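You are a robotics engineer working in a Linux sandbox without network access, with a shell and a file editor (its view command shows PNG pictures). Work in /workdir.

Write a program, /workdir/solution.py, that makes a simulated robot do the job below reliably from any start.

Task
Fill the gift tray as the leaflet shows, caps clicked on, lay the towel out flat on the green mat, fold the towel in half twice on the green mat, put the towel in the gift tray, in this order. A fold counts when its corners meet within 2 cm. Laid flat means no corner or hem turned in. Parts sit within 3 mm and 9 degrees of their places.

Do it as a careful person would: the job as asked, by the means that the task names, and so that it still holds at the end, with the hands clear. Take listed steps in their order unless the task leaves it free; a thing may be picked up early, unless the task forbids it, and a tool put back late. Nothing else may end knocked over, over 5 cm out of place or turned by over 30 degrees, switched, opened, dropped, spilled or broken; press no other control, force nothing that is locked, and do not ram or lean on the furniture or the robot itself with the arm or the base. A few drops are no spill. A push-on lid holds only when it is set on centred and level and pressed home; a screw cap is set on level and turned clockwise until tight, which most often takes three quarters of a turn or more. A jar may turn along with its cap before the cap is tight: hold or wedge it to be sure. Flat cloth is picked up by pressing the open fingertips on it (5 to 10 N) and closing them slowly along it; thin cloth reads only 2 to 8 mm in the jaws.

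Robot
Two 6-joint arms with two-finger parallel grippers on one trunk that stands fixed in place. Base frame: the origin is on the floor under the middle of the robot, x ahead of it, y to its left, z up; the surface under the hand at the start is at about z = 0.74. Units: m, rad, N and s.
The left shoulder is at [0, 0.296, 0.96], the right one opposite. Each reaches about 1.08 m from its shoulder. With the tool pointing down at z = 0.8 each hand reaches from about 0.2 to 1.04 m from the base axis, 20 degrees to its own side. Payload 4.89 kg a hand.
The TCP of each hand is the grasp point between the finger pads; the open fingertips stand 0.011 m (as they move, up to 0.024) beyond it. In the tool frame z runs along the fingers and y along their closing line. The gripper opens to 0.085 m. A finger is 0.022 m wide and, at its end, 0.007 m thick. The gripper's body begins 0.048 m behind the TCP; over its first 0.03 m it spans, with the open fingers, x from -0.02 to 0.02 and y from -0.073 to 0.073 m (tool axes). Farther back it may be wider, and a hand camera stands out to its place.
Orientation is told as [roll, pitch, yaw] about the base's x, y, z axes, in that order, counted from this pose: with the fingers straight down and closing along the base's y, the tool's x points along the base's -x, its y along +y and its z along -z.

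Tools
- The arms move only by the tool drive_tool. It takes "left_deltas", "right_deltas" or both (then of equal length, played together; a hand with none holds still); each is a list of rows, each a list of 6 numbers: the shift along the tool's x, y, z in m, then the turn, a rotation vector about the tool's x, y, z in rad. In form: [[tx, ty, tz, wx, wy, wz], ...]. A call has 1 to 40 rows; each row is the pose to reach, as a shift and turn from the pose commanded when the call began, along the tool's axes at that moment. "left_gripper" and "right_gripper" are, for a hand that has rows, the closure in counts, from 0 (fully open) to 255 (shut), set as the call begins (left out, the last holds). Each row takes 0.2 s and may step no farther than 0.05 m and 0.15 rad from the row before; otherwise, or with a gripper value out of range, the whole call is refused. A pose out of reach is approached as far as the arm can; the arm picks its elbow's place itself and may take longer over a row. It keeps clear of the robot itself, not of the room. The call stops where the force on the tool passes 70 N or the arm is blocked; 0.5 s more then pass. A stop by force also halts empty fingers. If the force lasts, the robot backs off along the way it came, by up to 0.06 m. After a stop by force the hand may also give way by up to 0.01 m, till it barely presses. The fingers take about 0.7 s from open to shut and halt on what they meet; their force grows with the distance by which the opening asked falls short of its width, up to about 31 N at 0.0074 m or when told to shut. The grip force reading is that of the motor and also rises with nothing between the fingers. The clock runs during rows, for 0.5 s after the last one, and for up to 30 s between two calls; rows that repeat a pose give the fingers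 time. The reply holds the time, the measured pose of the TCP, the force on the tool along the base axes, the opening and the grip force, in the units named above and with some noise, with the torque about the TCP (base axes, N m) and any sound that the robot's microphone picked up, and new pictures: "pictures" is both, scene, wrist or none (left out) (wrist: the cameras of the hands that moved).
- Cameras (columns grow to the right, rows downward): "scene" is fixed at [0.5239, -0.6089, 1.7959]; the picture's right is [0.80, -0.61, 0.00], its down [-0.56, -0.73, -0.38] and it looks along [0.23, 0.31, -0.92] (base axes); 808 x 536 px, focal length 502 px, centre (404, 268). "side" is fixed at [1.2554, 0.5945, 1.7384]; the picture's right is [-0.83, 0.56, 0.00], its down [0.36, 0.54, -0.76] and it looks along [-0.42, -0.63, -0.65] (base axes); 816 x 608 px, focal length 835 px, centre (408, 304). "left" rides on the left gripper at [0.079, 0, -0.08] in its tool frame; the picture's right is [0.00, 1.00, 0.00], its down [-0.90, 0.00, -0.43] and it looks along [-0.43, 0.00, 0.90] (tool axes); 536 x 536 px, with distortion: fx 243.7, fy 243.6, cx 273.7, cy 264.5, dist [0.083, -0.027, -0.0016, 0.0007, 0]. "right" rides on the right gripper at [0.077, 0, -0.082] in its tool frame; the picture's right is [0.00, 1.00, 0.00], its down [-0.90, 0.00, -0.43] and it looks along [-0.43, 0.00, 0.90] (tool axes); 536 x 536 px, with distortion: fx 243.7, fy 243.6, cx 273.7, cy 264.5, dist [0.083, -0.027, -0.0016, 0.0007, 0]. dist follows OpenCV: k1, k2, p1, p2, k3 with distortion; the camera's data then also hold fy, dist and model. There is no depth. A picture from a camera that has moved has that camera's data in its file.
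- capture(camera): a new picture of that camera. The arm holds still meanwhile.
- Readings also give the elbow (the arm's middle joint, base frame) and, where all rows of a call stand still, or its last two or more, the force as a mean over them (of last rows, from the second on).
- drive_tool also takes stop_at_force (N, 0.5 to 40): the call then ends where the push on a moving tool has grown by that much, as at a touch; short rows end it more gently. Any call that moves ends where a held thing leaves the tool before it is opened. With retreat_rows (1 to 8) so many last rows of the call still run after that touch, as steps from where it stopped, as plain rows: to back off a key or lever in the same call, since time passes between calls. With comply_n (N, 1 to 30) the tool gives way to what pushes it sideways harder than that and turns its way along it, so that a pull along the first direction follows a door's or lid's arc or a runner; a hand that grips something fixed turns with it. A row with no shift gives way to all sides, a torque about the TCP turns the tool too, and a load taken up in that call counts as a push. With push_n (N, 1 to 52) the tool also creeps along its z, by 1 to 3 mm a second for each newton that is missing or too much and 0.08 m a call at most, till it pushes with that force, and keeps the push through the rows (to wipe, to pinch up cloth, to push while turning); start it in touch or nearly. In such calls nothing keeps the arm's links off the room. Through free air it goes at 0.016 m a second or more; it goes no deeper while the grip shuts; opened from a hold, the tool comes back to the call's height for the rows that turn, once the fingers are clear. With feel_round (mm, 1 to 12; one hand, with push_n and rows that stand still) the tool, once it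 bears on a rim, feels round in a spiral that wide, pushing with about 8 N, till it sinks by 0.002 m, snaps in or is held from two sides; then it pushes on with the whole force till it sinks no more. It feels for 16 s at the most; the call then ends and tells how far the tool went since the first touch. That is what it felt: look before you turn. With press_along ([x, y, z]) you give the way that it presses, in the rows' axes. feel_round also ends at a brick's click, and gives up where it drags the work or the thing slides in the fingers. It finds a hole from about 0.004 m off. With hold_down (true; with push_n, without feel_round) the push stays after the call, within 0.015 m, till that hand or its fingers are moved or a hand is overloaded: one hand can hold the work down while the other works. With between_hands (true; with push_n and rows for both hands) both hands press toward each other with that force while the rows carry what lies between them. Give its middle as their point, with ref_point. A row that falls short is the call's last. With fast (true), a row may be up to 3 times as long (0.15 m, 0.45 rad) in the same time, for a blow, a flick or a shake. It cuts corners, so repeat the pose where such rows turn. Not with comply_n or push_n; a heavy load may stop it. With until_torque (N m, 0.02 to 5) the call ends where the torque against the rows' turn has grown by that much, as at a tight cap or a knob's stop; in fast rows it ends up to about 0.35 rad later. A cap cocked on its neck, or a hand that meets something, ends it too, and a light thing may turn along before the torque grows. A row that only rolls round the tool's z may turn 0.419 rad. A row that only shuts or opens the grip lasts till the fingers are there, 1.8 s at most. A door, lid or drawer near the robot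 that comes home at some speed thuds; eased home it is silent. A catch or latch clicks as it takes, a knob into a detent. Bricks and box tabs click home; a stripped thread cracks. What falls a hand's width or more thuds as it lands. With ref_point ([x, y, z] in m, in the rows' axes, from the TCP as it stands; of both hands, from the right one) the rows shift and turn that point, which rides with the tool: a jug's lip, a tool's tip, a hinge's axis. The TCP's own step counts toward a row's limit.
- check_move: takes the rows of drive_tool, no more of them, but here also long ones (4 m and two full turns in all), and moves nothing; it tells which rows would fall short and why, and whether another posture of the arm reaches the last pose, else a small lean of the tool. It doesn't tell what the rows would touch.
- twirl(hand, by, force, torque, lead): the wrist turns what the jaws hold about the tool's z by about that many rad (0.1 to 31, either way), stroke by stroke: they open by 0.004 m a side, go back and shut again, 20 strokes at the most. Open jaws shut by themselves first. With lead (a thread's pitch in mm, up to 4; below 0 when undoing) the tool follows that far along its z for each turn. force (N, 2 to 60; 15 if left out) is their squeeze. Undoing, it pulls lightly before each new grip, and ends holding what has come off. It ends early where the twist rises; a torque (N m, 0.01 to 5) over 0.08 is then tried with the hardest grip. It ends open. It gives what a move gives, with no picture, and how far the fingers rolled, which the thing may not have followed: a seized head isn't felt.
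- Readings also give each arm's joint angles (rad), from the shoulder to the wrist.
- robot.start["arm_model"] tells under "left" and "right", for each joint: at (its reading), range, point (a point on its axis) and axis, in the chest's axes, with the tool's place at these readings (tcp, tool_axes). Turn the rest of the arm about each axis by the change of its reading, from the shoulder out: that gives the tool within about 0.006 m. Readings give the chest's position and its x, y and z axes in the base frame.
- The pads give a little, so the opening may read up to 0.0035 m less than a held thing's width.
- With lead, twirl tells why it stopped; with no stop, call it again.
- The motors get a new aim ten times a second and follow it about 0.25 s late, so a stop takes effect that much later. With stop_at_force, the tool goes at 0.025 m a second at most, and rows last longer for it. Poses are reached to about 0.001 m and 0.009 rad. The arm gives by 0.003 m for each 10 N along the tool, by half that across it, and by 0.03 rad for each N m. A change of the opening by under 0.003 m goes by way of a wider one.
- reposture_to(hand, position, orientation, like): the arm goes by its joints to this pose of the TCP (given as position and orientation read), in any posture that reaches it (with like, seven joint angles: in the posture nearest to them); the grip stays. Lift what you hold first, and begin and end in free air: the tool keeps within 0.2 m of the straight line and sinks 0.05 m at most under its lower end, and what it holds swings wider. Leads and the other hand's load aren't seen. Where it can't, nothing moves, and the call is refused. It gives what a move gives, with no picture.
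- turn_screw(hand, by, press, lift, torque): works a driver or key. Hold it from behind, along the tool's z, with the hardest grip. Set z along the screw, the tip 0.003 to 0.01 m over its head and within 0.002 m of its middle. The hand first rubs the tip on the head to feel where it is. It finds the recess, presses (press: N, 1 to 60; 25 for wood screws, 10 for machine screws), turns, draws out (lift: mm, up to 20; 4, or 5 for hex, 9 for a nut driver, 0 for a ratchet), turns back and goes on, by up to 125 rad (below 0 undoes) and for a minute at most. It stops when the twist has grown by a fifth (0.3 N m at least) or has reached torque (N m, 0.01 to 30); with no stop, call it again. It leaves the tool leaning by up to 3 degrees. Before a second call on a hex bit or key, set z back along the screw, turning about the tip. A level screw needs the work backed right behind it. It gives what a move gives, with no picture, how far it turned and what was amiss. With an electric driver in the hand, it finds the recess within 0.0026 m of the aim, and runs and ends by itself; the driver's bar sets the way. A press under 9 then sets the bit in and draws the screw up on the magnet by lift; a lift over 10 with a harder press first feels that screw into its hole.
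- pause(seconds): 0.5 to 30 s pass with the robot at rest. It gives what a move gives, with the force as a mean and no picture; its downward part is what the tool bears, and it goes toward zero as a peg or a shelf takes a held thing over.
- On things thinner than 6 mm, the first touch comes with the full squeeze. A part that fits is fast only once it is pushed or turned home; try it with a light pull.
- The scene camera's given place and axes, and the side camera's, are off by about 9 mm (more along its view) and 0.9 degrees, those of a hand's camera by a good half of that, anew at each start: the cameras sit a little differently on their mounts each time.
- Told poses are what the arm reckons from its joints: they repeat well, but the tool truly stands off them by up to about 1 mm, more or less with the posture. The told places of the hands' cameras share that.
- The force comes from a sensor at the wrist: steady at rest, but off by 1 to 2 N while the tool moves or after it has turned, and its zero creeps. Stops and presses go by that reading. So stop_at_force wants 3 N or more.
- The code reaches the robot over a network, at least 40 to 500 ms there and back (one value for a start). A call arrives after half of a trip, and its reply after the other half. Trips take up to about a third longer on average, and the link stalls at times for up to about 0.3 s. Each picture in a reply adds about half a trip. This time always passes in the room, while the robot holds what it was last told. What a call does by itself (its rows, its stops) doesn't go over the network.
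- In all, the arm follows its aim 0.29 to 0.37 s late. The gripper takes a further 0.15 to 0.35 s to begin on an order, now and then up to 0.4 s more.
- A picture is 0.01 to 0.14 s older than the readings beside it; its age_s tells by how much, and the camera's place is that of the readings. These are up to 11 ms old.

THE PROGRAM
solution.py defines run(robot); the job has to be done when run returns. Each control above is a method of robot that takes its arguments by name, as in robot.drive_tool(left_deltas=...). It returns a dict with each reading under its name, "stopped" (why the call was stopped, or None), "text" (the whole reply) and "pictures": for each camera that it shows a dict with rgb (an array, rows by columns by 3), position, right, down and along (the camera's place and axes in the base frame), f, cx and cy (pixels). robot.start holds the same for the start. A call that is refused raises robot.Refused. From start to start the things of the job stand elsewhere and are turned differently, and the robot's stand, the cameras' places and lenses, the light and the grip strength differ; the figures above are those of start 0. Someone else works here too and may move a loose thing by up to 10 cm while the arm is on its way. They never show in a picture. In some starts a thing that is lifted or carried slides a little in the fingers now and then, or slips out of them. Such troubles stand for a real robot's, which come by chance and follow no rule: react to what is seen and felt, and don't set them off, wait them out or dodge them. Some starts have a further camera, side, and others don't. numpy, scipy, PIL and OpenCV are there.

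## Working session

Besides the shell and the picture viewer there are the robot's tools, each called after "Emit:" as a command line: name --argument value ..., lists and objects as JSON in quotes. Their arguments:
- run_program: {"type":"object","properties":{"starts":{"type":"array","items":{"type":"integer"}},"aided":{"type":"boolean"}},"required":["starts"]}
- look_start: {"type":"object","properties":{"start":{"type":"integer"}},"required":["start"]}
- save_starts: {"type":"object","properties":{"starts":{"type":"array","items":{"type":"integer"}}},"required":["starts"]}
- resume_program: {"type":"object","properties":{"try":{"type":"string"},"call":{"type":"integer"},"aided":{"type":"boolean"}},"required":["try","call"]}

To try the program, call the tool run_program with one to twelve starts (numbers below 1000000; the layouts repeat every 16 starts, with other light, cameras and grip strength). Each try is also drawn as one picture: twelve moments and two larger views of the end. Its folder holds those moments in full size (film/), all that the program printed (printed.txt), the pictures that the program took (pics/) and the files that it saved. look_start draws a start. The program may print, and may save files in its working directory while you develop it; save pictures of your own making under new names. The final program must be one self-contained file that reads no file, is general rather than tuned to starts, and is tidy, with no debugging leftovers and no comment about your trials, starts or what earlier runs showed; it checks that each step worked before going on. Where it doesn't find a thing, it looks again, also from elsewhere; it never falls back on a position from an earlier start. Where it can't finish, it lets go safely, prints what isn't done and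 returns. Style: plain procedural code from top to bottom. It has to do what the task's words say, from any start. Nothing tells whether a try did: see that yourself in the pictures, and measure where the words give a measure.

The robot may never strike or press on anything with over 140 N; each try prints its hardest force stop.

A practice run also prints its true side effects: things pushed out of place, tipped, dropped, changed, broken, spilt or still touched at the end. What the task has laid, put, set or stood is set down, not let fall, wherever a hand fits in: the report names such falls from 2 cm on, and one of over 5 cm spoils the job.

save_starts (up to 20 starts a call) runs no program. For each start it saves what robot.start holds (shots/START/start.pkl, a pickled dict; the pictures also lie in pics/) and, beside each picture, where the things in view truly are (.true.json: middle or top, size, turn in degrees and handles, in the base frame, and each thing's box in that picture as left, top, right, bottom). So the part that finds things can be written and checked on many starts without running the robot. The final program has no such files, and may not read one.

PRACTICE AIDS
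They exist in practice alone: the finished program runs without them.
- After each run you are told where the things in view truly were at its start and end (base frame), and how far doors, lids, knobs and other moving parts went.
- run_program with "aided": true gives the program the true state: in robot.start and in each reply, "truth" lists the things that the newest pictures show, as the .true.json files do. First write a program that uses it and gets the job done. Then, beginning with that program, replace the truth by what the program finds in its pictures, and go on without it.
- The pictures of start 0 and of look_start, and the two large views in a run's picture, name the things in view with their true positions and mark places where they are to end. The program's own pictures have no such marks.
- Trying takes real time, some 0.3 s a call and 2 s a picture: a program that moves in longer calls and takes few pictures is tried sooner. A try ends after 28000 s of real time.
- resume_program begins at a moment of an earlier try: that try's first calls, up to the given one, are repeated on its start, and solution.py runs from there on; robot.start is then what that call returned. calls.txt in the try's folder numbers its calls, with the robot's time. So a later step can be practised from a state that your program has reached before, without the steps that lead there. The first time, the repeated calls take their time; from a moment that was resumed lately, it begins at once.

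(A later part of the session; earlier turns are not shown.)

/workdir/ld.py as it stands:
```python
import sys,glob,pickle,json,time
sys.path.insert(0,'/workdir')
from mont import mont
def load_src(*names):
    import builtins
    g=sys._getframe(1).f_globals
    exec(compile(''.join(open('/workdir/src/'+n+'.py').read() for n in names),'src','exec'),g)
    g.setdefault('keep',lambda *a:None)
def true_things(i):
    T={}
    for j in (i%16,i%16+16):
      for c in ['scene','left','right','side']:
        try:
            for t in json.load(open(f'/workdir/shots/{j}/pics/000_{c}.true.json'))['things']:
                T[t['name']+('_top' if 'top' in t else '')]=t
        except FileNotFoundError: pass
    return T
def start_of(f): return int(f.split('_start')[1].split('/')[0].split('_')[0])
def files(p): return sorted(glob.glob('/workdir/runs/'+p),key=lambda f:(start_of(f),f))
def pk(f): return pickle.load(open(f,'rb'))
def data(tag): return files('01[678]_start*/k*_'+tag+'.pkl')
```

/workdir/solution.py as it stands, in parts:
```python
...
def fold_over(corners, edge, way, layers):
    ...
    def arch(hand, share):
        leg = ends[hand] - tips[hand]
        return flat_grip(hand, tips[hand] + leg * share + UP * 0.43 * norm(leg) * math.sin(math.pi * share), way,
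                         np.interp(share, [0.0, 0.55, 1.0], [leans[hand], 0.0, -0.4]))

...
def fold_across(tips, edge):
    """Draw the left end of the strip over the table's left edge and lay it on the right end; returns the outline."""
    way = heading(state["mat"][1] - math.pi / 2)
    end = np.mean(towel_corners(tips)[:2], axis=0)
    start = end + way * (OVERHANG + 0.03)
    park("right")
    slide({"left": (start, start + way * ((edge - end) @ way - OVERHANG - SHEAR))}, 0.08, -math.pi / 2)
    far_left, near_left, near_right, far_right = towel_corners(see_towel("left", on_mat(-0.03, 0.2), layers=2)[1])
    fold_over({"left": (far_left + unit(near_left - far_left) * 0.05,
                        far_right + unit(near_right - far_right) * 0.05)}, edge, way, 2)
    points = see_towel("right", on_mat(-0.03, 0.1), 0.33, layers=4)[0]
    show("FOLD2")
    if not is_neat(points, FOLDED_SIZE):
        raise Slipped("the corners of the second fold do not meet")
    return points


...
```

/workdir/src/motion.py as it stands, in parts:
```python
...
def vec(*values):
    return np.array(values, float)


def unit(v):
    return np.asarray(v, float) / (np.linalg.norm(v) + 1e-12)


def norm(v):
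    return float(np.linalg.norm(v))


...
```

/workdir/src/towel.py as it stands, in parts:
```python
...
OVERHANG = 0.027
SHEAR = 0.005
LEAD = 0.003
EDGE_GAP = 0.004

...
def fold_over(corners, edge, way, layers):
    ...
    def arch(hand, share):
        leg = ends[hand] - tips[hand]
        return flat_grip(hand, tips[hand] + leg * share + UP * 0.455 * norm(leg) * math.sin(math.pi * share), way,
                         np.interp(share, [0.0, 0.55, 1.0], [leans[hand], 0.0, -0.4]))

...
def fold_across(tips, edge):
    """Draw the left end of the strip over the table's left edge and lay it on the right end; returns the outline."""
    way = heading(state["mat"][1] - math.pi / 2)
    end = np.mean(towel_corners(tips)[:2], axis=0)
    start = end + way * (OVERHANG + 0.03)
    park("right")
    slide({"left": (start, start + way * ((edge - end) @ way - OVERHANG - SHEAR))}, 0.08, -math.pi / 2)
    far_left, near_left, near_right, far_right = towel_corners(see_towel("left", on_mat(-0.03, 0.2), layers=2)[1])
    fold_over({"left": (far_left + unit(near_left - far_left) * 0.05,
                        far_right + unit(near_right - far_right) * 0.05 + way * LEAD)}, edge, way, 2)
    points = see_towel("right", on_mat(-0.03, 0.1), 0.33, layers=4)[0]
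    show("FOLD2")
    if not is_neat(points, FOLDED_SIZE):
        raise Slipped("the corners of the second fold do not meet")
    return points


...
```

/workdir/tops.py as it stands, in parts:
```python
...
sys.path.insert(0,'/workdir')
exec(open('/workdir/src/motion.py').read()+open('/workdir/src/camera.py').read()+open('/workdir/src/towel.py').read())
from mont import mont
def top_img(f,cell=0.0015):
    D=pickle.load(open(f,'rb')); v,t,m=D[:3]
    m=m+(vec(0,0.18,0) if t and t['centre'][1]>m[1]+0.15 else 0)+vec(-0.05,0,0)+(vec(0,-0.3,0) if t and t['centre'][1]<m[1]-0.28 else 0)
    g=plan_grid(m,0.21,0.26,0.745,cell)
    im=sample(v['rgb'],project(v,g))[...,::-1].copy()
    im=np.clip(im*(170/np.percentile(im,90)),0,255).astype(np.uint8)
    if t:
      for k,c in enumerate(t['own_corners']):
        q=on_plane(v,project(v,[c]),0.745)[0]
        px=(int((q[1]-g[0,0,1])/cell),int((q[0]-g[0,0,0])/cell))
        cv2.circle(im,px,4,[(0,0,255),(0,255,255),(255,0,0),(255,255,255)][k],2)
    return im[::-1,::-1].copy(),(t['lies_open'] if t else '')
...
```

View /workdir/v/a.png

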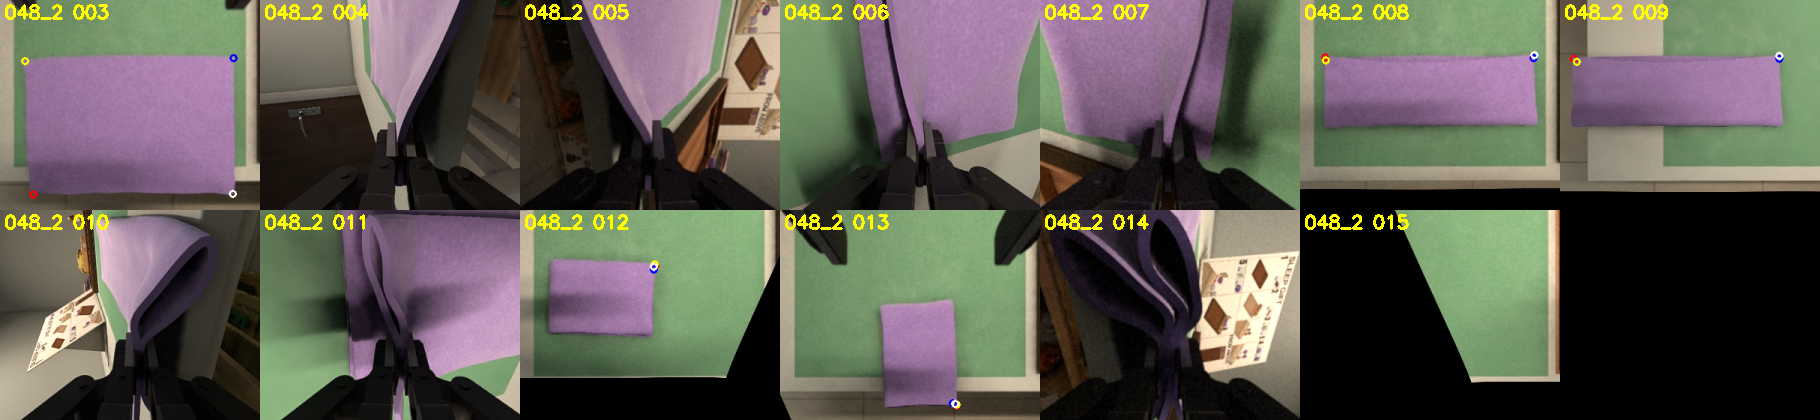

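```bash
cd /workdir && python - <<'E'
s=open('src/towel.py').read()
s=s.replace("UP * 0.43 * norm(leg)","UP * 0.455 * norm(leg)")
s=s.replace("far_right + unit(near_right - far_right) * 0.05)}, edge, way, 2)","far_right + unit(near_right - far_right) * 0.05 + way * LEAD)}, edge, way, 2)")
s=s.replace("SHEAR = 0.005\n","SHEAR = 0.005\nLEAD = 0.003\n")
open('src/towel.py','w').write(s)
s=open('tops.py').read()
s=s.replace("+vec(-0.05,0,0)","+vec(-0.05,0,0)+(vec(0,-0.3,0) if t and t['centre'][1]<m[1]-0.28 else 0)")
open('tops.py','w').write(s)
E
cat src/shapes.py src/find.py
```

```text
# ---------------------------------------------------------------- shapes; a pose is a pair (point, axes)

def placed(pose, points):
    return np.asarray(points, float) @ pose[1].T + pose[0]


def relative(pose, points):
    return (np.asarray(points, float) - pose[0]) @ pose[1]


def compose(first, second):
    return placed(first, second[0]), first[1] @ second[1]


def inverse(pose):
    return -pose[1].T @ pose[0], pose[1].T


def upright(point, yaw=0.0):
    return np.array(point, float), turn(UP * yaw)


def tilt_of(pose):
    return math.acos(np.clip(pose[1][2, 2], -1, 1))


def ring(length, width, z, corner=0.0, x=0.0, y=0.0):
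    """A level rectangle with rounded corners, counter-clockwise from above."""
    centres = rectangle(vec(x, y, z), length / 2 - corner, width / 2 - corner)
    arc = np.linspace(0, math.pi / 2, 2 + int(corner * 600)) if corner else [0.0]
    return np.array([centre + corner * heading(k * math.pi / 2 + a) for k, centre in enumerate(centres) for a in arc])


def circle(diameter, z, x=0.0):
    return ring(diameter, diameter, z, diameter / 2, x)


def convex(points):
    """A convex solid as its corners and its face planes."""
    hull = spatial.ConvexHull(points)
    return np.asarray(points)[hull.vertices], np.unique(hull.equations.round(5), axis=0)


def block(length, width, low, high, corner=0.0, bevel=0.0, x=0.0, y=0.0):
    levels = ((low, bevel), (low + bevel, 0.0), (high - bevel, 0.0), (high, bevel))
    return convex(np.vstack([ring(length - 2 * cut, width - 2 * cut, z, max(corner - cut, 0.0), x, y) for z, cut in levels]))


def drum(diameter, low, high, bevel):
    return block(diameter, diameter, low, high, diameter / 2, bevel)


def box(low, high):
    corners = np.stack(np.meshgrid(*zip(low, high)), axis=-1).reshape(-1, 3)
    return corners, np.vstack([np.column_stack([np.eye(3), -high]), np.column_stack([-np.eye(3), low])])


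# Each thing has its origin under its middle. Marks are the lines that show on it from above, and its tint is the
# colour of its top, as colour_ratios gives it, against the grey of the table.
TRAY_FLOOR = 0.006
BOARD_TOP = 0.011
CARD_HOLDER = vec(-0.148, -0.035, BOARD_TOP)
POCKETS = {"card": -0.076, "case": -0.0401, "tin": 0.0114, "bottle": 0.061}
SHAPES = {
    "tray": {"height": 0.024, "marks": [ring(0.345, 0.198, 0.024), ring(0.331, 0.184, 0.024)],
             "solids": [block(0.345, 0.198, 0.0, TRAY_FLOOR), block(0.006, 0.198, 0.0, 0.016, x=0.104)]
             + [block(0.345, 0.007, 0.0, 0.024, y=side * 0.0955) for side in (1, -1)]
             + [block(0.007, 0.198, 0.0, 0.024, x=side * 0.169) for side in (1, -1)]},
    "board": {"height": BOARD_TOP, "marks": [ring(0.34, 0.15, BOARD_TOP)],
              "solids": [block(0.34, 0.15, 0.0, BOARD_TOP)]},
    "insert": {"height": 0.032, "tint": (0.21, -0.3), "solids": [block(0.181, 0.055, 0.0, 0.032)],
               "marks": [ring(0.1813, 0.0552, 0.032, 0.003), ring(0.0036, 0.0451, 0.032, x=POCKETS["card"]),
                         ring(0.0371, 0.0371, 0.032, x=POCKETS["case"]), circle(0.0354, 0.032, POCKETS["tin"]),
                         circle(0.0272, 0.032, POCKETS["bottle"])]},
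    "bottle": {"height": 0.08, "tint": (0.0, 0.0), "marks": [circle(0.0118, 0.08)],
               "solids": [drum(0.026, 0.0, 0.062, 0.0018), drum(0.0185, 0.05, 0.068, 0.001), drum(0.0118, 0.06, 0.08, 0.0003)]},
    "card": {"height": 0.052, "tint": (0.06, -0.12), "marks": [ring(0.003, 0.044, 0.052)],
             "solids": [block(0.003, 0.044, 0.0, 0.052)]},
    "case": {"height": 0.018, "tint": (0.38, 0.69), "solids": [block(0.0345, 0.0345, 0.0, 0.018, 0.007, 0.002)],
             "marks": [ring(0.0335, 0.0335, 0.0172, 0.0065), ring(0.0101, 0.0101, 0.018, y=-0.0108)]},
    "lid": {"height": 0.012, "tint": (0.17, 0.36), "marks": [circle(0.0347, 0.012)], "solids": [drum(0.0355, 0.0, 0.012, 0.0005)]},
    "cap": {"height": 0.023, "tint": (0.17, 0.36), "marks": [circle(0.025, 0.023)], "solids": [drum(0.0255, 0.0, 0.023, 0.0004)]},
    "tin": {"height": 0.032, "tint": (0.0, 0.05), "marks": [circle(0.028, 0.032)],
            "solids": [drum(0.034, 0.0, 0.028, 0.0016), drum(0.0284, 0.02, 0.032, 0.0005)]},
}
THINGS = tuple(SHAPES)
FLAT_THINGS = ("tray", "board")
PURPLE = ("case", "lid", "cap")
ROUND = ("bottle", "tin", "lid", "cap")


def middle_of(name, pose):
    return placed(pose, UP * SHAPES[name]["height"] / 2)


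def hidden(points, eye, planes, margin):
    """Which points a convex solid, grown by margin, hides from the eye."""
    outside = points @ planes[:, :3].T + planes[:, 3] - margin
    rate = (eye - points) @ planes[:, :3].T
    crossing = -outside / np.where(np.abs(rate) < 1e-9, 1e-9, rate)
    enter = np.where(rate <= -1e-9, crossing, 0.0).max(axis=1)
    leave = np.where(rate > -1e-9, crossing, 1.0).min(axis=1)
    return np.maximum(enter, 0.0) < leave


# ---------------------------------------------------------------- fitting a shape to pictures

def features(view):
    """Keep with a view its picture, smoothed and with a fourth channel for purple, and the gripper as it stood."""
    if "smooth" not in view:
        smooth = cv2.GaussianBlur(view["rgb"].astype(np.float32), (0, 0), 0.6)
        view["smooth"] = np.dstack([smooth, cv2.GaussianBlur(smooth @ np.float32([1.1, -2.0, 0.9]), (0, 0), 0.8)])
        view["frame"] = np.pad(np.ones(np.array(smooth.shape[:2]) - 6, np.uint8), 3)
        view["free"] = free_pixels(view)
        tints = np.dstack(colour_ratios(view["rgb"]))
        grey = (np.linalg.norm(tints, axis=2) < 0.25) & (smooth[..., 1] > 50) & (view["free"] > 0)
        view["tints"] = tints - (np.median(tints[grey], axis=0) if grey.any() else 0.0)
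        view["gripper"] = [box(*corners) for corners in gripper_boxes(view["opening"])]
    return view


def visible_edges(name, pose, view, others):
    """Points and tangents, a few pixels apart, on those edges of a thing that the camera has in sight."""
    shape = SHAPES[name]
    eye = relative(pose, view["place"])
    loops = list(shape["marks"]) if eye[2] > shape["height"] else []
    for corners, _ in shape["solids"] if name not in FLAT_THINGS + ("insert",) else []:
        pixels = project(view, placed(pose, corners)).astype(np.float32)
        loops.append(corners[cv2.convexHull(pixels, clockwise=True, returnPoints=False)[:, 0]])
    points, tangents = [np.zeros((0, 3))], [np.zeros((0, 3))]
    for loop in loops:
        legs = np.roll(loop, -1, axis=0) - loop
        pixels = project(view, placed(pose, loop))
        length = np.r_[0, np.cumsum(np.linalg.norm(np.roll(pixels, -1, axis=0) - pixels, axis=1))]
        steps = np.arange(1.0, length[-1], max(2.5, length[-1] / 150))
        leg = np.searchsorted(length, steps) - 1
        points.append(loop[leg] + legs[leg] * ((steps - length[leg]) / np.diff(length)[leg])[:, None])
        tangents.append(legs[leg] / np.linalg.norm(legs[leg], axis=1, keepdims=True))
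    points, tangents = np.vstack(points), np.vstack(tangents) @ pose[1].T
    covered = np.zeros(len(points), bool)
    for _, planes in shape["solids"]:
        covered |= hidden(points, eye, planes, -0.0004)
    points = placed(pose, points)
    covers = [(view["tool"], view["gripper"], 0.0015)]
    covers += [(others[n], SHAPES[n]["solids"], -0.002 if n in FLAT_THINGS else 0.0015) for n in others if n != name]
    for other, solids, margin in covers:
        local, eye = relative(other, points), relative(other, view["place"])
        for _, planes in solids:
            covered |= hidden(local, eye, planes, margin)
    pixels = project(view, points)
    covered |= (pixels < 3).any(axis=1) | (pixels > np.array(view["frame"].shape[::-1]) - 4).any(axis=1)
    return points[~covered], tangents[~covered]


LEVEL = vec(0.02, 0.02, 0.0002, 0.0005, 0.0005, 0.3)
FREE = vec(0.02, 0.02, 0.01, 0.2, 0.2, 0.3)


def fit_pose(name, pose, views, spread, others=None, reaches=(3, 2, 2)):
    """Move a thing's pose till its edges lie on those of the pictures; returns it and the share of edges found."""
    moved, score = np.zeros(6), 0.0
    for reach in reaches:
        centre, rows = middle_of(name, pose), [np.zeros((0, 8))]
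        for view in map(features, views):
            points, tangents = visible_edges(name, pose, view, others or {})
            if len(points):
                found, normals, strength = find_edges(view, view["smooth"], view["frame"], points, tangents, reach)
                pixels = project(view, points)
                slope = np.column_stack([np.sum((project(view, points + e * 1e-4) - pixels) * normals, axis=1) / 1e-4
                                         for e in np.eye(3)])
                strength = np.maximum(strength, 0.0) ** 2
                rows.append(np.column_stack([slope, np.cross(points - centre, slope), np.sum((found - pixels) * normals, axis=1),
                                             strength / (strength + 14.0 ** 2)]))
        rows = np.vstack(rows)
        if len(rows) < 20:
            return pose, 0.0
        slopes, misses, trust = rows[:, :6], rows[:, 6], rows[:, 7]
        step = np.zeros(6)
        for width in reach * np.array([1.0, 0.6, 0.4, 0.3, 0.3]):
            weights = trust / (1 + ((misses - slopes @ step) / width) ** 2) ** 2 / width ** 2
            step = np.linalg.solve((slopes.T * weights) @ slopes + np.diag(spread ** -2.0),
                                   slopes.T @ (weights * misses) - moved / spread ** 2)
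        moved += step
        pose = centre + step[:3] + turn(step[3:]) @ (pose[0] - centre), turn(step[3:]) @ pose[1]
        score = float(np.sum(trust * np.exp(-(misses - slopes @ step) ** 2)) / (len(rows) + 10))
    return pose, score


# ---------------------------------------------------------------- searching the table for a thing

CELL = 0.002


def search_grid(z):
    return plan_grid(on_mat(0.05, -0.56), 0.32, 0.32, z, CELL)


def mean_from_above(views, z, measure):
    """Bring the views down on a level grid and average a measure of them wherever they see it."""
    grid, total, count = search_grid(z), 0.0, 0.0
    for view in map(features, views):
        pixels = project(view, grid)
        seen = cv2.erode(sample(view["free"], pixels), np.ones((3, 3)))
        total, count = total + seen * measure(view, pixels), count + seen
    return total / np.maximum(count, 2.5)


def edge_direction(view, pixels):
    """Edges as complex numbers: the size tells how clear they are and the angle is twice that of their normal."""
    logs = np.log(sample(view["smooth"][..., :3], pixels) + 20)
    tensor = ((cv2.Sobel(logs, cv2.CV_32F, 0, 1) + 1j * cv2.Sobel(logs, cv2.CV_32F, 1, 0)) ** 2).sum(axis=2)
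    return tensor / (np.abs(tensor) + 0.25)


def is_purple(view, pixels):
    tints = sample(view["tints"], pixels)
    return (tints[..., 1] > 0.14) & (tints[..., 0] > 0.04)


def peaks(score, count):
    rows, columns = np.nonzero(score == ndimage.maximum_filter(score, 11))
    order = np.argsort(-score[rows, columns])[:count]
    return zip(rows[order], columns[order])


def mark_matches(name, views, floor, yaws, count):
    """The upright poses on a level floor at which a thing's marks best match the edges that the views agree on."""
    grid = search_grid(floor)
    field = fft.fft2(mean_from_above(views, floor + SHAPES[name]["height"], edge_direction))
    points, tangents = map(np.vstack, zip(*[outline(mark, CELL / 2) for mark in SHAPES[name]["marks"]]))
    spacing = np.minimum(np.linalg.norm(points - np.roll(points, 1, axis=0), axis=1), CELL)
    best, best_yaw = np.full(grid.shape[:2], -np.inf), np.zeros(grid.shape[:2])
    for yaw in yaws:
        cells = np.round(points @ turn(UP * yaw).T / CELL).astype(int)
        pattern = np.zeros(grid.shape[:2], np.complex64)
        np.add.at(pattern, (cells[:, 0], cells[:, 1]), -spacing * (tangents[:, 0] + 1j * tangents[:, 1]) ** 2 * np.exp(2j * yaw))
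        score = fft.ifft2(field * fft.fft2(pattern).conj()).real
        best, best_yaw = np.maximum(score, best), np.where(score > best, yaw, best_yaw)
    return [upright(grid[cell], best_yaw[cell]) for cell in peaks(best, count)]


def floor_under(point, things):
    """The height of the board, the tray's floor or the table at a place."""
    for name, height in (("board", BOARD_TOP), ("tray", TRAY_FLOOR)):
        if name in things and (np.abs(relative(things[name], point)) <= SHAPES[name]["marks"][0].max(axis=0))[:2].all():
            return TABLE + height
    return TABLE


def posed_about_middle(name, middle, axes):
    return middle - axes[:, 2] * SHAPES[name]["height"] / 2, axes


def first_guesses(name, views, things):
    """Rough poses that are worth a closer fit."""
    if name in FLAT_THINGS:
        point, axes = mark_matches(name, views, TABLE, state["mat"][1] + np.arange(-0.3, 0.3, 0.015), 1)[0]
        return [(point + vec(x, y, 0), axes) for x in (-0.006, 0, 0.006) for y in (-0.006, 0, 0.006)]
    guesses = [compose(things["board"], upright(CARD_HOLDER))] if name == "card" and "board" in things else []
    yaws = [0.0] if name in ROUND else np.arange(0, 2 * math.pi, 0.005 / half_sizes(name).max())
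    for floor in (TABLE, TABLE + BOARD_TOP / 2, TABLE + BOARD_TOP):
        guesses += mark_matches(name, views, floor, yaws, 2 if name == "insert" else 8)
    if name in PURPLE:
        purple = cv2.GaussianBlur(mean_from_above(views, TABLE + 0.018, is_purple).astype(np.float32), (0, 0), 4)
        for point in [search_grid(TABLE)[cell] for cell in peaks(purple, 6) if purple[cell] > 0.2]:
            foot = at_height(point, floor_under(point, things))
            guesses += [upright(foot, yaw) for yaw in ([0.0] if name in ROUND else np.arange(12) * math.pi / 6)]
            if name == "cap":
                guesses += [posed_about_middle(name, foot + UP * 0.013, turn(heading(yaw) * math.pi / 2))
                            for yaw in np.arange(4) * math.pi / 4]
    return guesses


def half_sizes(name):
    return SHAPES[name]["solids"][0][0].max(axis=0)[:2]


def has_its_tint(name, pose, views):
    """Whether the top of a part, or the side of one that lies, shows the part's colour."""
    half = half_sizes(name) if name in PURPLE else SHAPES[name]["marks"][0].max(axis=0)[:2]
    spots = placed(pose, outline(ring(*half, SHAPES[name]["height"] * (1.0 if tilt_of(pose) < 1 else 0.5)), half.max() / 3)[0])
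    pixels = [(view, project(view, spots)[None]) for view in map(features, views)]
    tints = np.vstack([sample(view["tints"], p)[sample(view["free"], p) > 0] for view, p in pixels])
    state["dev_tint"] = np.median(tints, axis=0)
    return len(tints) > 0 and norm(np.median(tints, axis=0) - SHAPES[name]["tint"]) < 0.17


def depth_inside(name, pose, points):
    """How deep points lie inside a thing; below zero they are at least that far outside."""
    local = relative(pose, points)
    return np.max([-(local @ planes[:, :3].T + planes[:, 3]).max(axis=-1) for _, planes in SHAPES[name]["solids"]], axis=0)


def best_views(views, point, count):
    """The views that have a point in sight, the nearest first."""
    seeing = [view for view in map(features, views) if sample(view["free"], project(view, point)[None, None])[0, 0]]
    return sorted(seeing, key=lambda view: norm(view["place"] - point))[:count]


def levelled(name, pose, things):
    """The pose upright on whatever is under it."""
    middle = middle_of(name, pose)
    floor = TABLE if name in FLAT_THINGS else floor_under(middle, things)
    return upright(at_height(middle, floor), bearing(pose[1][:, 0] + np.cross(pose[1][:, 1], UP)))


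def corners_of(name, pose):
    return placed(pose, np.vstack([corners for corners, _ in SHAPES[name]["solids"]]))


def could_rest(name, pose, things):
    """Whether a tilted part lies on its side or leans on another thing."""
    corners = corners_of(name, pose)
    lowest = corners[np.argmin(corners[:, 2])]
    rim = placed(pose, outline(ring(*2 * half_sizes(name), 0.0, 0.99 * half_sizes(name)[0] * (name in ROUND)), 0.002)[0])
    raised = rim[rim[:, 2] > lowest[2] + 0.004]
    leans = len(raised) and any(depth_inside(other, things[other], raised).max() > -0.004 for other in things)
    return abs(lowest[2] - floor_under(lowest, things)) < 0.005 and (leans or tilt_of(pose) > 1.4)


def settle(name, pose, views, things):
    """The best fit near a rough pose: upright on its floor, unless a tilted pose is clearly better."""
    level = fit_pose(name, levelled(name, pose, things), views, LEVEL, things)
    if name in FLAT_THINGS:
        return level
    size, middle = half_sizes(name).max(), middle_of(name, pose)
    starts = [pose] + [posed_about_middle(name, middle, turn(pose[1] @ heading(k * math.pi / 2) * 0.008 / size) @ pose[1])
                       for k in range(4)]
    fits = [fit_pose(name, start, views, FREE, things, (6, 4, 2, 2)) for start in starts]
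    fits = [(pose, score) for pose, score in fits
            if tilt_of(pose) > 0.003 / size and score > level[1] + 0.04 and could_rest(name, pose, things)]
    return max(fits, key=lambda fit: fit[1], default=level)


def search(name, views, things):
    """The pose of a thing in the views, or None; things are the poses of the others, as far as they are known."""
    others = {other: pose for other, pose in things.items() if other != name}
    fits = []
    for pose in first_guesses(name, views, others):
        middle = middle_of(name, pose)
        if not any(depth_inside(other, others[other], middle) > -0.004 for other in others if other not in FLAT_THINGS):
            seeing = best_views(views, middle, 4)
            if len(seeing) > 1 and (name in FLAT_THINGS or has_its_tint(name, pose, seeing)):
                spread = FREE if tilt_of(pose) > 0.1 or name == "insert" else LEVEL
                fits.append(fit_pose(name, pose, seeing, spread, others, (5, 3, 2) if name in PURPLE else (2, 2)) + (seeing,))
    fits = [settle(name, pose, seeing, others) for pose, _, seeing in sorted(fits, key=lambda fit: -fit[1])[:3]]
    state["dev_fits"] = fits
    pose, score = max(fits, key=lambda fit: fit[1], default=(None, 0.0))
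    return pose if score > 0.3 else None


def find_leaflet(views, tray):
    """The foot of the leaflet's right edge, found with the dark drawing of the tray that is printed beside it."""
    y, z = np.meshgrid(np.arange(-0.22, 0.14, CELL), np.arange(0.02, 0.11, 0.003))
    best = (0.0, 0.19, -0.15)
    for foot in np.arange(0.18, 0.225, 0.005):
        face = placed(tray, np.stack([foot + 0.364 * z, y, z], axis=-1))
        steps = []
        for view in best_views(views, placed(tray, (0.22, -0.06, 0.06)), 4):
            pixels = project(view, face)
            step = np.abs(cv2.Sobel(np.log(sample(view["smooth"][..., :3], pixels) + 20), cv2.CV_32F, 1, 0)).max(axis=2)
            steps.append(np.ma.masked_array(ndimage.maximum_filter1d(step, 3, axis=1), sample(view["free"], pixels) == 0))
        profile = np.ma.median(np.ma.vstack(steps), axis=0).filled(0)
        match = profile[:-56] + profile[27:-29] + profile[56:]
        best = max(best, (match.max(), foot, y[0, match.argmax()]))
    return compose(tray, upright((best[1] - 0.008, best[2] - 0.003, 0)))
```

```bash
cd /workdir && cat src/grasp.py src/fill.py src/e5.py sm.py
```

```text
# ---------------------------------------------------------------- choosing how to hold a part

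ARM = "right"
POCKET_DEPTHS = {"card": 0.018, "case": 0.007, "tin": 0.012, "bottle": 0.022}
# For each part: what it goes in or on, its place there, and how far it slides in.
SEATS = {
    "insert": ("tray", upright((0.1365, 0, TRAY_FLOOR), -math.pi / 2), 0.018),
    "lid": ("tin", upright((0, 0, 0.026)), 0.006),
    "cap": ("bottle", upright((0, 0, 0.0625)), 0.018),
    **{name: ("insert", upright((POCKETS[name], 0, 0.032 - depth)), depth) for name, depth in POCKET_DEPTHS.items()},
}
# For each part: its width between the fingers, the stretch of its height that they may bear on, the yaws
# at which they can close on it, and in how many ways it can be turned in its place.
ANY_YAW = np.arange(24) * math.pi / 12
GRIPS = {
    "insert": (0.055, 0.0205, 0.032, ANY_YAW[::12], 1),
    "tin": (0.034, 0.0145, 0.027, ANY_YAW, 24),
    "bottle": (0.026, 0.034, 0.06, ANY_YAW, 24),
    "lid": (0.0355, 0.0022, 0.012, ANY_YAW, 24),
    "cap": (0.0255, 0.005, 0.023, ANY_YAW, 24),
    "card": (0.003, 0.03, 0.052, ANY_YAW[6::12], 2),
    "case": (0.0345, 0.009, 0.017, ANY_YAW[::6], 1),
}
LEANS = np.arange(-8, 9) * 0.1
SHAPES["leaflet"] = {"solids": [convex([(x, y, z) for y in (0, 0.43) for x, z in ((0, 0), (0.21, 0), (0.098, 0.27))])]}
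SHAPES["table"] = {"solids": [block(3.0, 3.0, -1.0, 0.0)]}


@functools.lru_cache(None)
def hand_points(width):
    """Points all over the gripper, its camera and the wrist, in tool axes."""
    boxes = gripper_boxes(width) + [(vec(0.04, -0.016, -0.115), vec(0.1, 0.016, -0.068)),
                                    (vec(-0.066, -0.02, -0.12), vec(-0.04, 0.02, -0.07)),
                                    (vec(-0.045, -0.045, -0.3), vec(0.045, 0.045, -0.15))]
    return np.vstack([box_points(low, high, max(0.004, norm(high - low) / 10)) for low, high in boxes])


@functools.lru_cache(None)
def bounds(name):
    corners = corners_of(name, upright((0, 0, 0)))
    return corners.min(axis=0), corners.max(axis=0)


def obstacles(without=()):
    things = dict(state["things"], table=upright(on_mat(0, 0)))
    return {name: pose for name, pose in things.items() if name not in without}


def gaps(points, things, limit=0.012):
    """How far some points stay from each thing, up to a limit."""
    found = []
    for name, pose in things.items():
        low, high = bounds(name)
        local = relative(pose, points)
        near = points[((local > low - limit) & (local < high + limit)).all(axis=1)]
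        found.append(min(limit, -depth_inside(name, pose, near).max()) if len(near) else limit)
    return np.array(found)


def raised(pose, height):
    return pose[0] + UP * height, pose[1]


def backed(pose, distance):
    return pose[0] - pose[1][:, 2] * distance, pose[1]


def grasp(name, yaw, lean, bite=0.008, skew=0.0):
    """The tool's pose in a part's own frame; bite is how far the fingertips go past the part's axis."""
    width, low, high = GRIPS[name][:3]
    axes = hand_axes(yaw, lean) @ turn([skew, 0, 0])
    tip = low + 0.011 * abs(math.sin(lean)) - 0.02 * abs(skew)
    bite = min(bite, (high - tip) / 2 / math.cos(lean))
    return UP * (tip + bite * math.cos(lean)) + axes[:, 2] * (bite - tip_length(width)), axes


def way_in(name):
    """How far behind a grasp the fingers are clear of the part."""
    return SHAPES[name]["height"] - GRIPS[name][1] + 0.008


def awkwardness(name, tool, play, lift, things):
    """A cost for taking or leaving a part in this tool pose, with the fingers opened by play; inf if it can't be."""
    if not all(in_reach(ARM, *pose, spare=0.004) for pose in (tool, raised(tool, lift), backed(tool, way_in(name)))):
        return math.inf
    room = gaps(placed(tool, hand_points(round(GRIPS[name][0] + play, 3))), things)
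    _, spare, roll, _ = arm_posture(ARM, *raised(tool, lift))
    if room.min() < 0.001:
        return math.inf
    return np.sum((1 - room / 0.012) ** 2) + 4 * (1 + tool[1][2, 2]) + 0.02 * roll ** 2 + 20 * max(0.0, 0.03 - spare)


def plan_transfer(name, pose, goal, lift, skews=(0.0,)):
    """The best (cost, grasp for taking, grasp for leaving) to bring a part from its pose to a goal, or None."""
    things = obstacles([name])
    yaws, ways = GRIPS[name][3:]
    plans = []
    for lean in LEANS:
        for bite, skew in [(bite, skew) for bite in (0.008, 0.001)[:1 + (tilt_of(pose) > 0.3)] for skew in skews]:
            grasps = [grasp(name, yaw, lean, bite, skew) for yaw in yaws]
            taking = [awkwardness(name, compose(pose, g), 0.014, 0.02, things) for g in grasps]
            if min(taking) < math.inf:
                leaving = [awkwardness(name, compose(goal, g), 0.008, lift, things) for g in grasps]
                plans += [(taking[i] + leaving[k] + 5 * abs(skew) + 30 * (0.008 - bite), grasps[i], grasps[k])
                          for i in range(len(yaws)) for k in range(len(yaws)) if (i - k) * ways % len(yaws) == 0]
    return min((plan for plan in plans if plan[0] < math.inf), key=lambda plan: plan[0], default=None)


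def seat_of(name):
    base, place, _ = SEATS[name]
    return compose(state["things"][base], place)


def plan_stopover(name, pose):
    """Where no one grasp serves: a place in the tray's big compartment, and the plan for getting the part there."""
    options = []
    for yaw in ANY_YAW[::24 if name in ROUND else 2]:
        stop = compose(state["things"]["tray"], upright((-0.04, 0, TRAY_FLOOR), yaw))
        if gaps(corners_of(name, raised(stop, 0.013)), obstacles([name])).min() > 0.01:
            onward = plan_transfer(name, stop, seat_of(name), SEATS[name][2] + 0.006)
            plan = onward and (plan_transfer(name, pose, stop, 0.02) or plan_transfer(name, pose, stop, 0.02, (-0.4, -0.3, -0.2, 0.2, 0.3, 0.4)))
            if plan:
                options.append((plan[0] + onward[0], stop, plan))
    return min(options, key=lambda option: option[0], default=(None, None, None))[1:]


# ---------------------------------------------------------------- moving among the parts

HELD = vec(0.002, 0.002, 0.0007, 0.02, 0.02, 0.02)


def go_to(tool, load=None, margin=0.012, **options):
    """Bring the hand to a pose by the lowest way that is free; load is the name of the part that it holds."""
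    start, things = aim(ARM), obstacles([load])
    points = hand_points(round(opening(ARM), 2))
    if load:
        points = np.vstack([points, placed(state["held"], box_points(*bounds(load), 0.006))])
    for z in max(start[0][2], tool[0][2]) + np.arange(0.0, 0.2, 0.012):
        way = [(at_height(p, z), stretched_to(ARM, at_height(p, z), axes, 0.004)) for p, axes in (start, tool)]
        rows = straight_rows({ARM: way}, 0.012, 0.08)[ARM]
        if all(gaps(placed(row, points), things, margin).min() >= margin for row in rows):
            break
    reply = travel({ARM: way + [tool]}, step=0.025 if load else 0.04, rest=2, **options)
    if reply["stopped"]:
        show("go_to stopped", ARM)
    return reply


def look_at(point, distance, yaw, lean=0.0):
    """A picture of a place, from as near to this distance as the things around it allow."""
    for extra in np.arange(0.0, 0.15, 0.01):
        tool = viewpoint(ARM, point, distance + extra, yaw, lean)
        if gaps(placed(tool, hand_points(0.085)), obstacles(), 0.035).min() >= 0.035:
            break
    view = make_view(go_to(tool, margin=0.03, grips={ARM: 0}, pictures="wrist")["pictures"][ARM], ARM)
    all_truth()
    return view


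def survey():
    """Find the tray, the leaflet and all parts that are not in their places yet."""
    things, views = state["things"], []
    for name in THINGS:
        if name not in state["seated"]:
            things.pop(name, None)
    for spots in ([(0.08, -0.36, 0.0), (-0.12, -0.4, 0.0), (-0.14, -0.56, 0.5), (-0.14, -0.72, 0.0), (0.0, -0.66, -0.6),
                   (0.1, -0.74, 0.0), (0.14, -0.64, -0.7), (0.1, -0.56, 0.0)],
                  [(x, y, -0.3) for x, y in ((0, -0.3), (-0.18, -0.48), (-0.18, -0.66), (-0.08, -0.8), (0.14, -0.8), (0.2, -0.6))]):
        views += [look_at(on_mat(x, y), 0.31, yaw) for x, y, yaw in spots]
        for name in THINGS:
            if name not in things:
                pose = search(name, views, {n: p for n, p in things.items() if n in THINGS})
                dev_compare("search", name, pose, [round(f[1], 2) for f in state["dev_fits"]])
                if pose is not None:
                    things[name] = pose
        if all(name in things for name in THINGS):
            break
    keep("survey", ([slim(v) for v in views], state["mat"], state["mount"], all_truth()))
    if "leaflet" not in things and "tray" in things:
        things["leaflet"] = find_leaflet(views, things["tray"])


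def views_of(point, distance=0.17):
    out = arm_posture(ARM, point, hand_axes())[0]
    turns = sorted((out - 0.6, out + 0.6), key=lambda yaw: abs(yaw - tilt_and_yaw(ARM, *aim(ARM))[1]))
    return [look_at(point, distance, yaw, 0.1) for yaw in turns]


def seen_things(without):
    return {name: pose for name, pose in state["things"].items() if name in THINGS and name != without}


def locate(name):
    """Measure a loose part from close by; where it is no longer there, search the whole table again."""
    for _ in range(3):
        if name in state["things"]:
            views = views_of(middle_of(name, state["things"][name]))
            pose, score = settle(name, state["things"][name], views, seen_things(name))
            dev_compare("locate", name, pose, round(score, 2))
            keep("locate_" + name, ([slim(v) for v in views], all_truth(), state["things"]))
            if score > 0.35:
                state["things"][name] = pose
                return pose
        survey()
    raise GiveUp("the %s is nowhere to be seen" % name)


def refit(name, views, spread=HELD):
    pose, score = fit_pose(name, state["things"][name], views, spread, seen_things(name), (4, 3, 2, 2))
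    dev_compare("refit", name, pose, round(score, 2))
    state["things"][name] = pose
    return score


def pick(name, held):
    """Take a part with a grasp that is given in its own frame, and lift it a little."""
    tool = compose(state["things"][name], held)
    width = GRIPS[name][0]
    set_grip(ARM, counts(width + 0.014), rows=1)
    go_to(backed(tool, way_in(name)), pictures="wrist")
    move(ARM, *tool, step=0.005, stop_at_force=6, rest=2)
    show("at " + name, ARM)
    set_grip(ARM, 255, rows=5)
    show("shut", ARM)
    state["held"] = inverse(held)
    view = make_view(move(ARM, *raised(tool, 0.02), step=0.008, rest=2, pictures="wrist")["pictures"][ARM], ARM)
    show("lifted", ARM)
    return in_hand(name, view)


def in_hand(name, view):
    expected = compose(view["tool"], state["held"])
    pose, score = fit_pose(name, expected, [view], HELD, seen_things(name), (4, 3, 2, 2))
    dev_compare("expected", name, expected)
    dev_compare("in hand", name, pose, round(score, 2))
    keep("hand_" + name, (slim(view), all_truth(), state["things"], expected))
    return pose


def release(name):
    set_grip(ARM, counts(GRIPS[name][0] + 0.008), rows=4)
    move(ARM, *backed(aim(ARM), way_in(name)), step=0.012, pictures="wrist")
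    dev_compare("released", name, state["things"][name])


def set_down(name, held, goal, depth):
    """Lower the held part on to its place until it bears; returns how far above the goal it is."""
    tool = compose(goal, held)
    state["held"] = inverse(held)
    view = make_view(go_to(raised(tool, depth + 0.006), name, pictures="wrist")["pictures"][ARM], ARM)
    in_hand(name, view)
    if name in POCKETS:
        dev_compare("insert here", "insert", *fit_pose("insert", state["things"]["insert"], [view], HELD, dict(seen_things("insert"), **{name: raised(goal, depth + 0.006)})))
    move(ARM, *raised(tool, -0.006), step=0.003, stop_at_force=6, pictures="wrist")
    show("down %.4f" % (measured(ARM)[0][2] - tool[0][2]), ARM)
    dev_compare("goal", name, goal)
    state["things"][name] = goal
    return tool


def fit_part(name):
    base, _, depth = SEATS[name]
    views = views_of(placed(state["things"][base], SEATS[name][1][0]) + UP * depth, 0.17)
    refit(base, views, LEVEL if base in ("tray", "insert") else HELD)
    keep("base_" + base, ([slim(v) for v in views], all_truth(), state["things"]))
    for _ in range(2):
        pose = locate(name)
        if name == "cap" and tilt_of(pose) > 1.3:
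            keep("lying", ([slim(look_at(middle_of(name, pose), 0.17, yaw, 0.6)) for yaw in (0.0, 2.6, -2.6)], all_truth(), state["things"]))
            axis = pose[1][:, 2] * -np.sign(pose[1][0, 2])
            pose = state["things"][name] = posed_about_middle(name, middle_of(name, pose), turn(UP * bearing(axis)) @ turn([0, math.pi / 2, 0]))
        plan = plan_transfer(name, pose, seat_of(name), depth + 0.006)
        if plan:
            break
        stop, plan = plan_stopover(name, pose)
        print("stopover")
        pick(name, plan[1])
        set_down(name, plan[2], stop, 0.014)
        release(name)
    pick(name, plan[1])
    tool = set_down(name, plan[2], seat_of(name), depth)
    down = list(-aim(ARM)[1][2])
    if name in ("lid", "cap"):
        set_grip(ARM, 255, rows=12, push_n=25, press_along=down, pictures="wrist")
        show("pressed %s" % (measured(ARM)[0] - tool[0]).round(4), ARM)
    elif measured(ARM)[0][2] - tool[0][2] > 0.003:
        set_grip(ARM, 255, rows=12, push_n=8, press_along=down, pictures="wrist")
        show("pushed %s" % (measured(ARM)[0] - tool[0]).round(4), ARM)
        if measured(ARM)[0][2] - tool[0][2] > 0.003:
            set_grip(ARM, 255, rows=4, push_n=8, feel_round=3, press_along=down, pictures="wrist")
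            show("felt %s" % (measured(ARM)[0] - tool[0]).round(4), ARM)
    dev_compare("before release", name, state["things"][name])
    release(name)
    state["seated"].append(name)

def run(robot):
    begin(robot)
    state.update(things={}, seated=[])
    park('right')
    park('left')
    state['mat']=rough_mat(look('scene'))
    all_truth()
    calibrate('right')
    survey()
    for name in ['insert','tin','bottle','lid','cap','card','case']:
        print('=====',name)
        try: fit_part(name)
        except Exception as e:
            import traceback; print(traceback.format_exc()); return
    keep('end',[slim(v) for v in views_of(state['things']['insert'][0])])
    park('right')
    show('end')
import sys,re,glob
from ld import files,start_of
# one line per part: first-touch height, pushes, sounds
for f in files(sys.argv[1]+'_start*/log.txt'):
    out=f'{start_of(f)}:'
    for l in open(f):
        if l.startswith('====='): out+=' |'+l.split()[1][:4]
        m=re.match(r'\[(down|pushed|felt|pressed) \[?([^\]]*)\]',l)
        if m: out+=' '+m[1][:2]+'%.0f'%(float(m[2].split()[-1])*1000)
        if 'heard' in l: out+='('+re.search(r"heard': '([^']*)",l)[1]+')'
        if 'stopover' in l: out+=' S'
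        if 'go_to stopped' in l: out+=' GSTOP'
        if l.startswith('[at ') and 'stop= ' not in l: out+=' ATSTOP'
        if 'Error' in l or 'GiveUp' in l: out+=' '+l.strip()[:60]
        if 'search tray' in l: out+=' survey'
    print(out)
```

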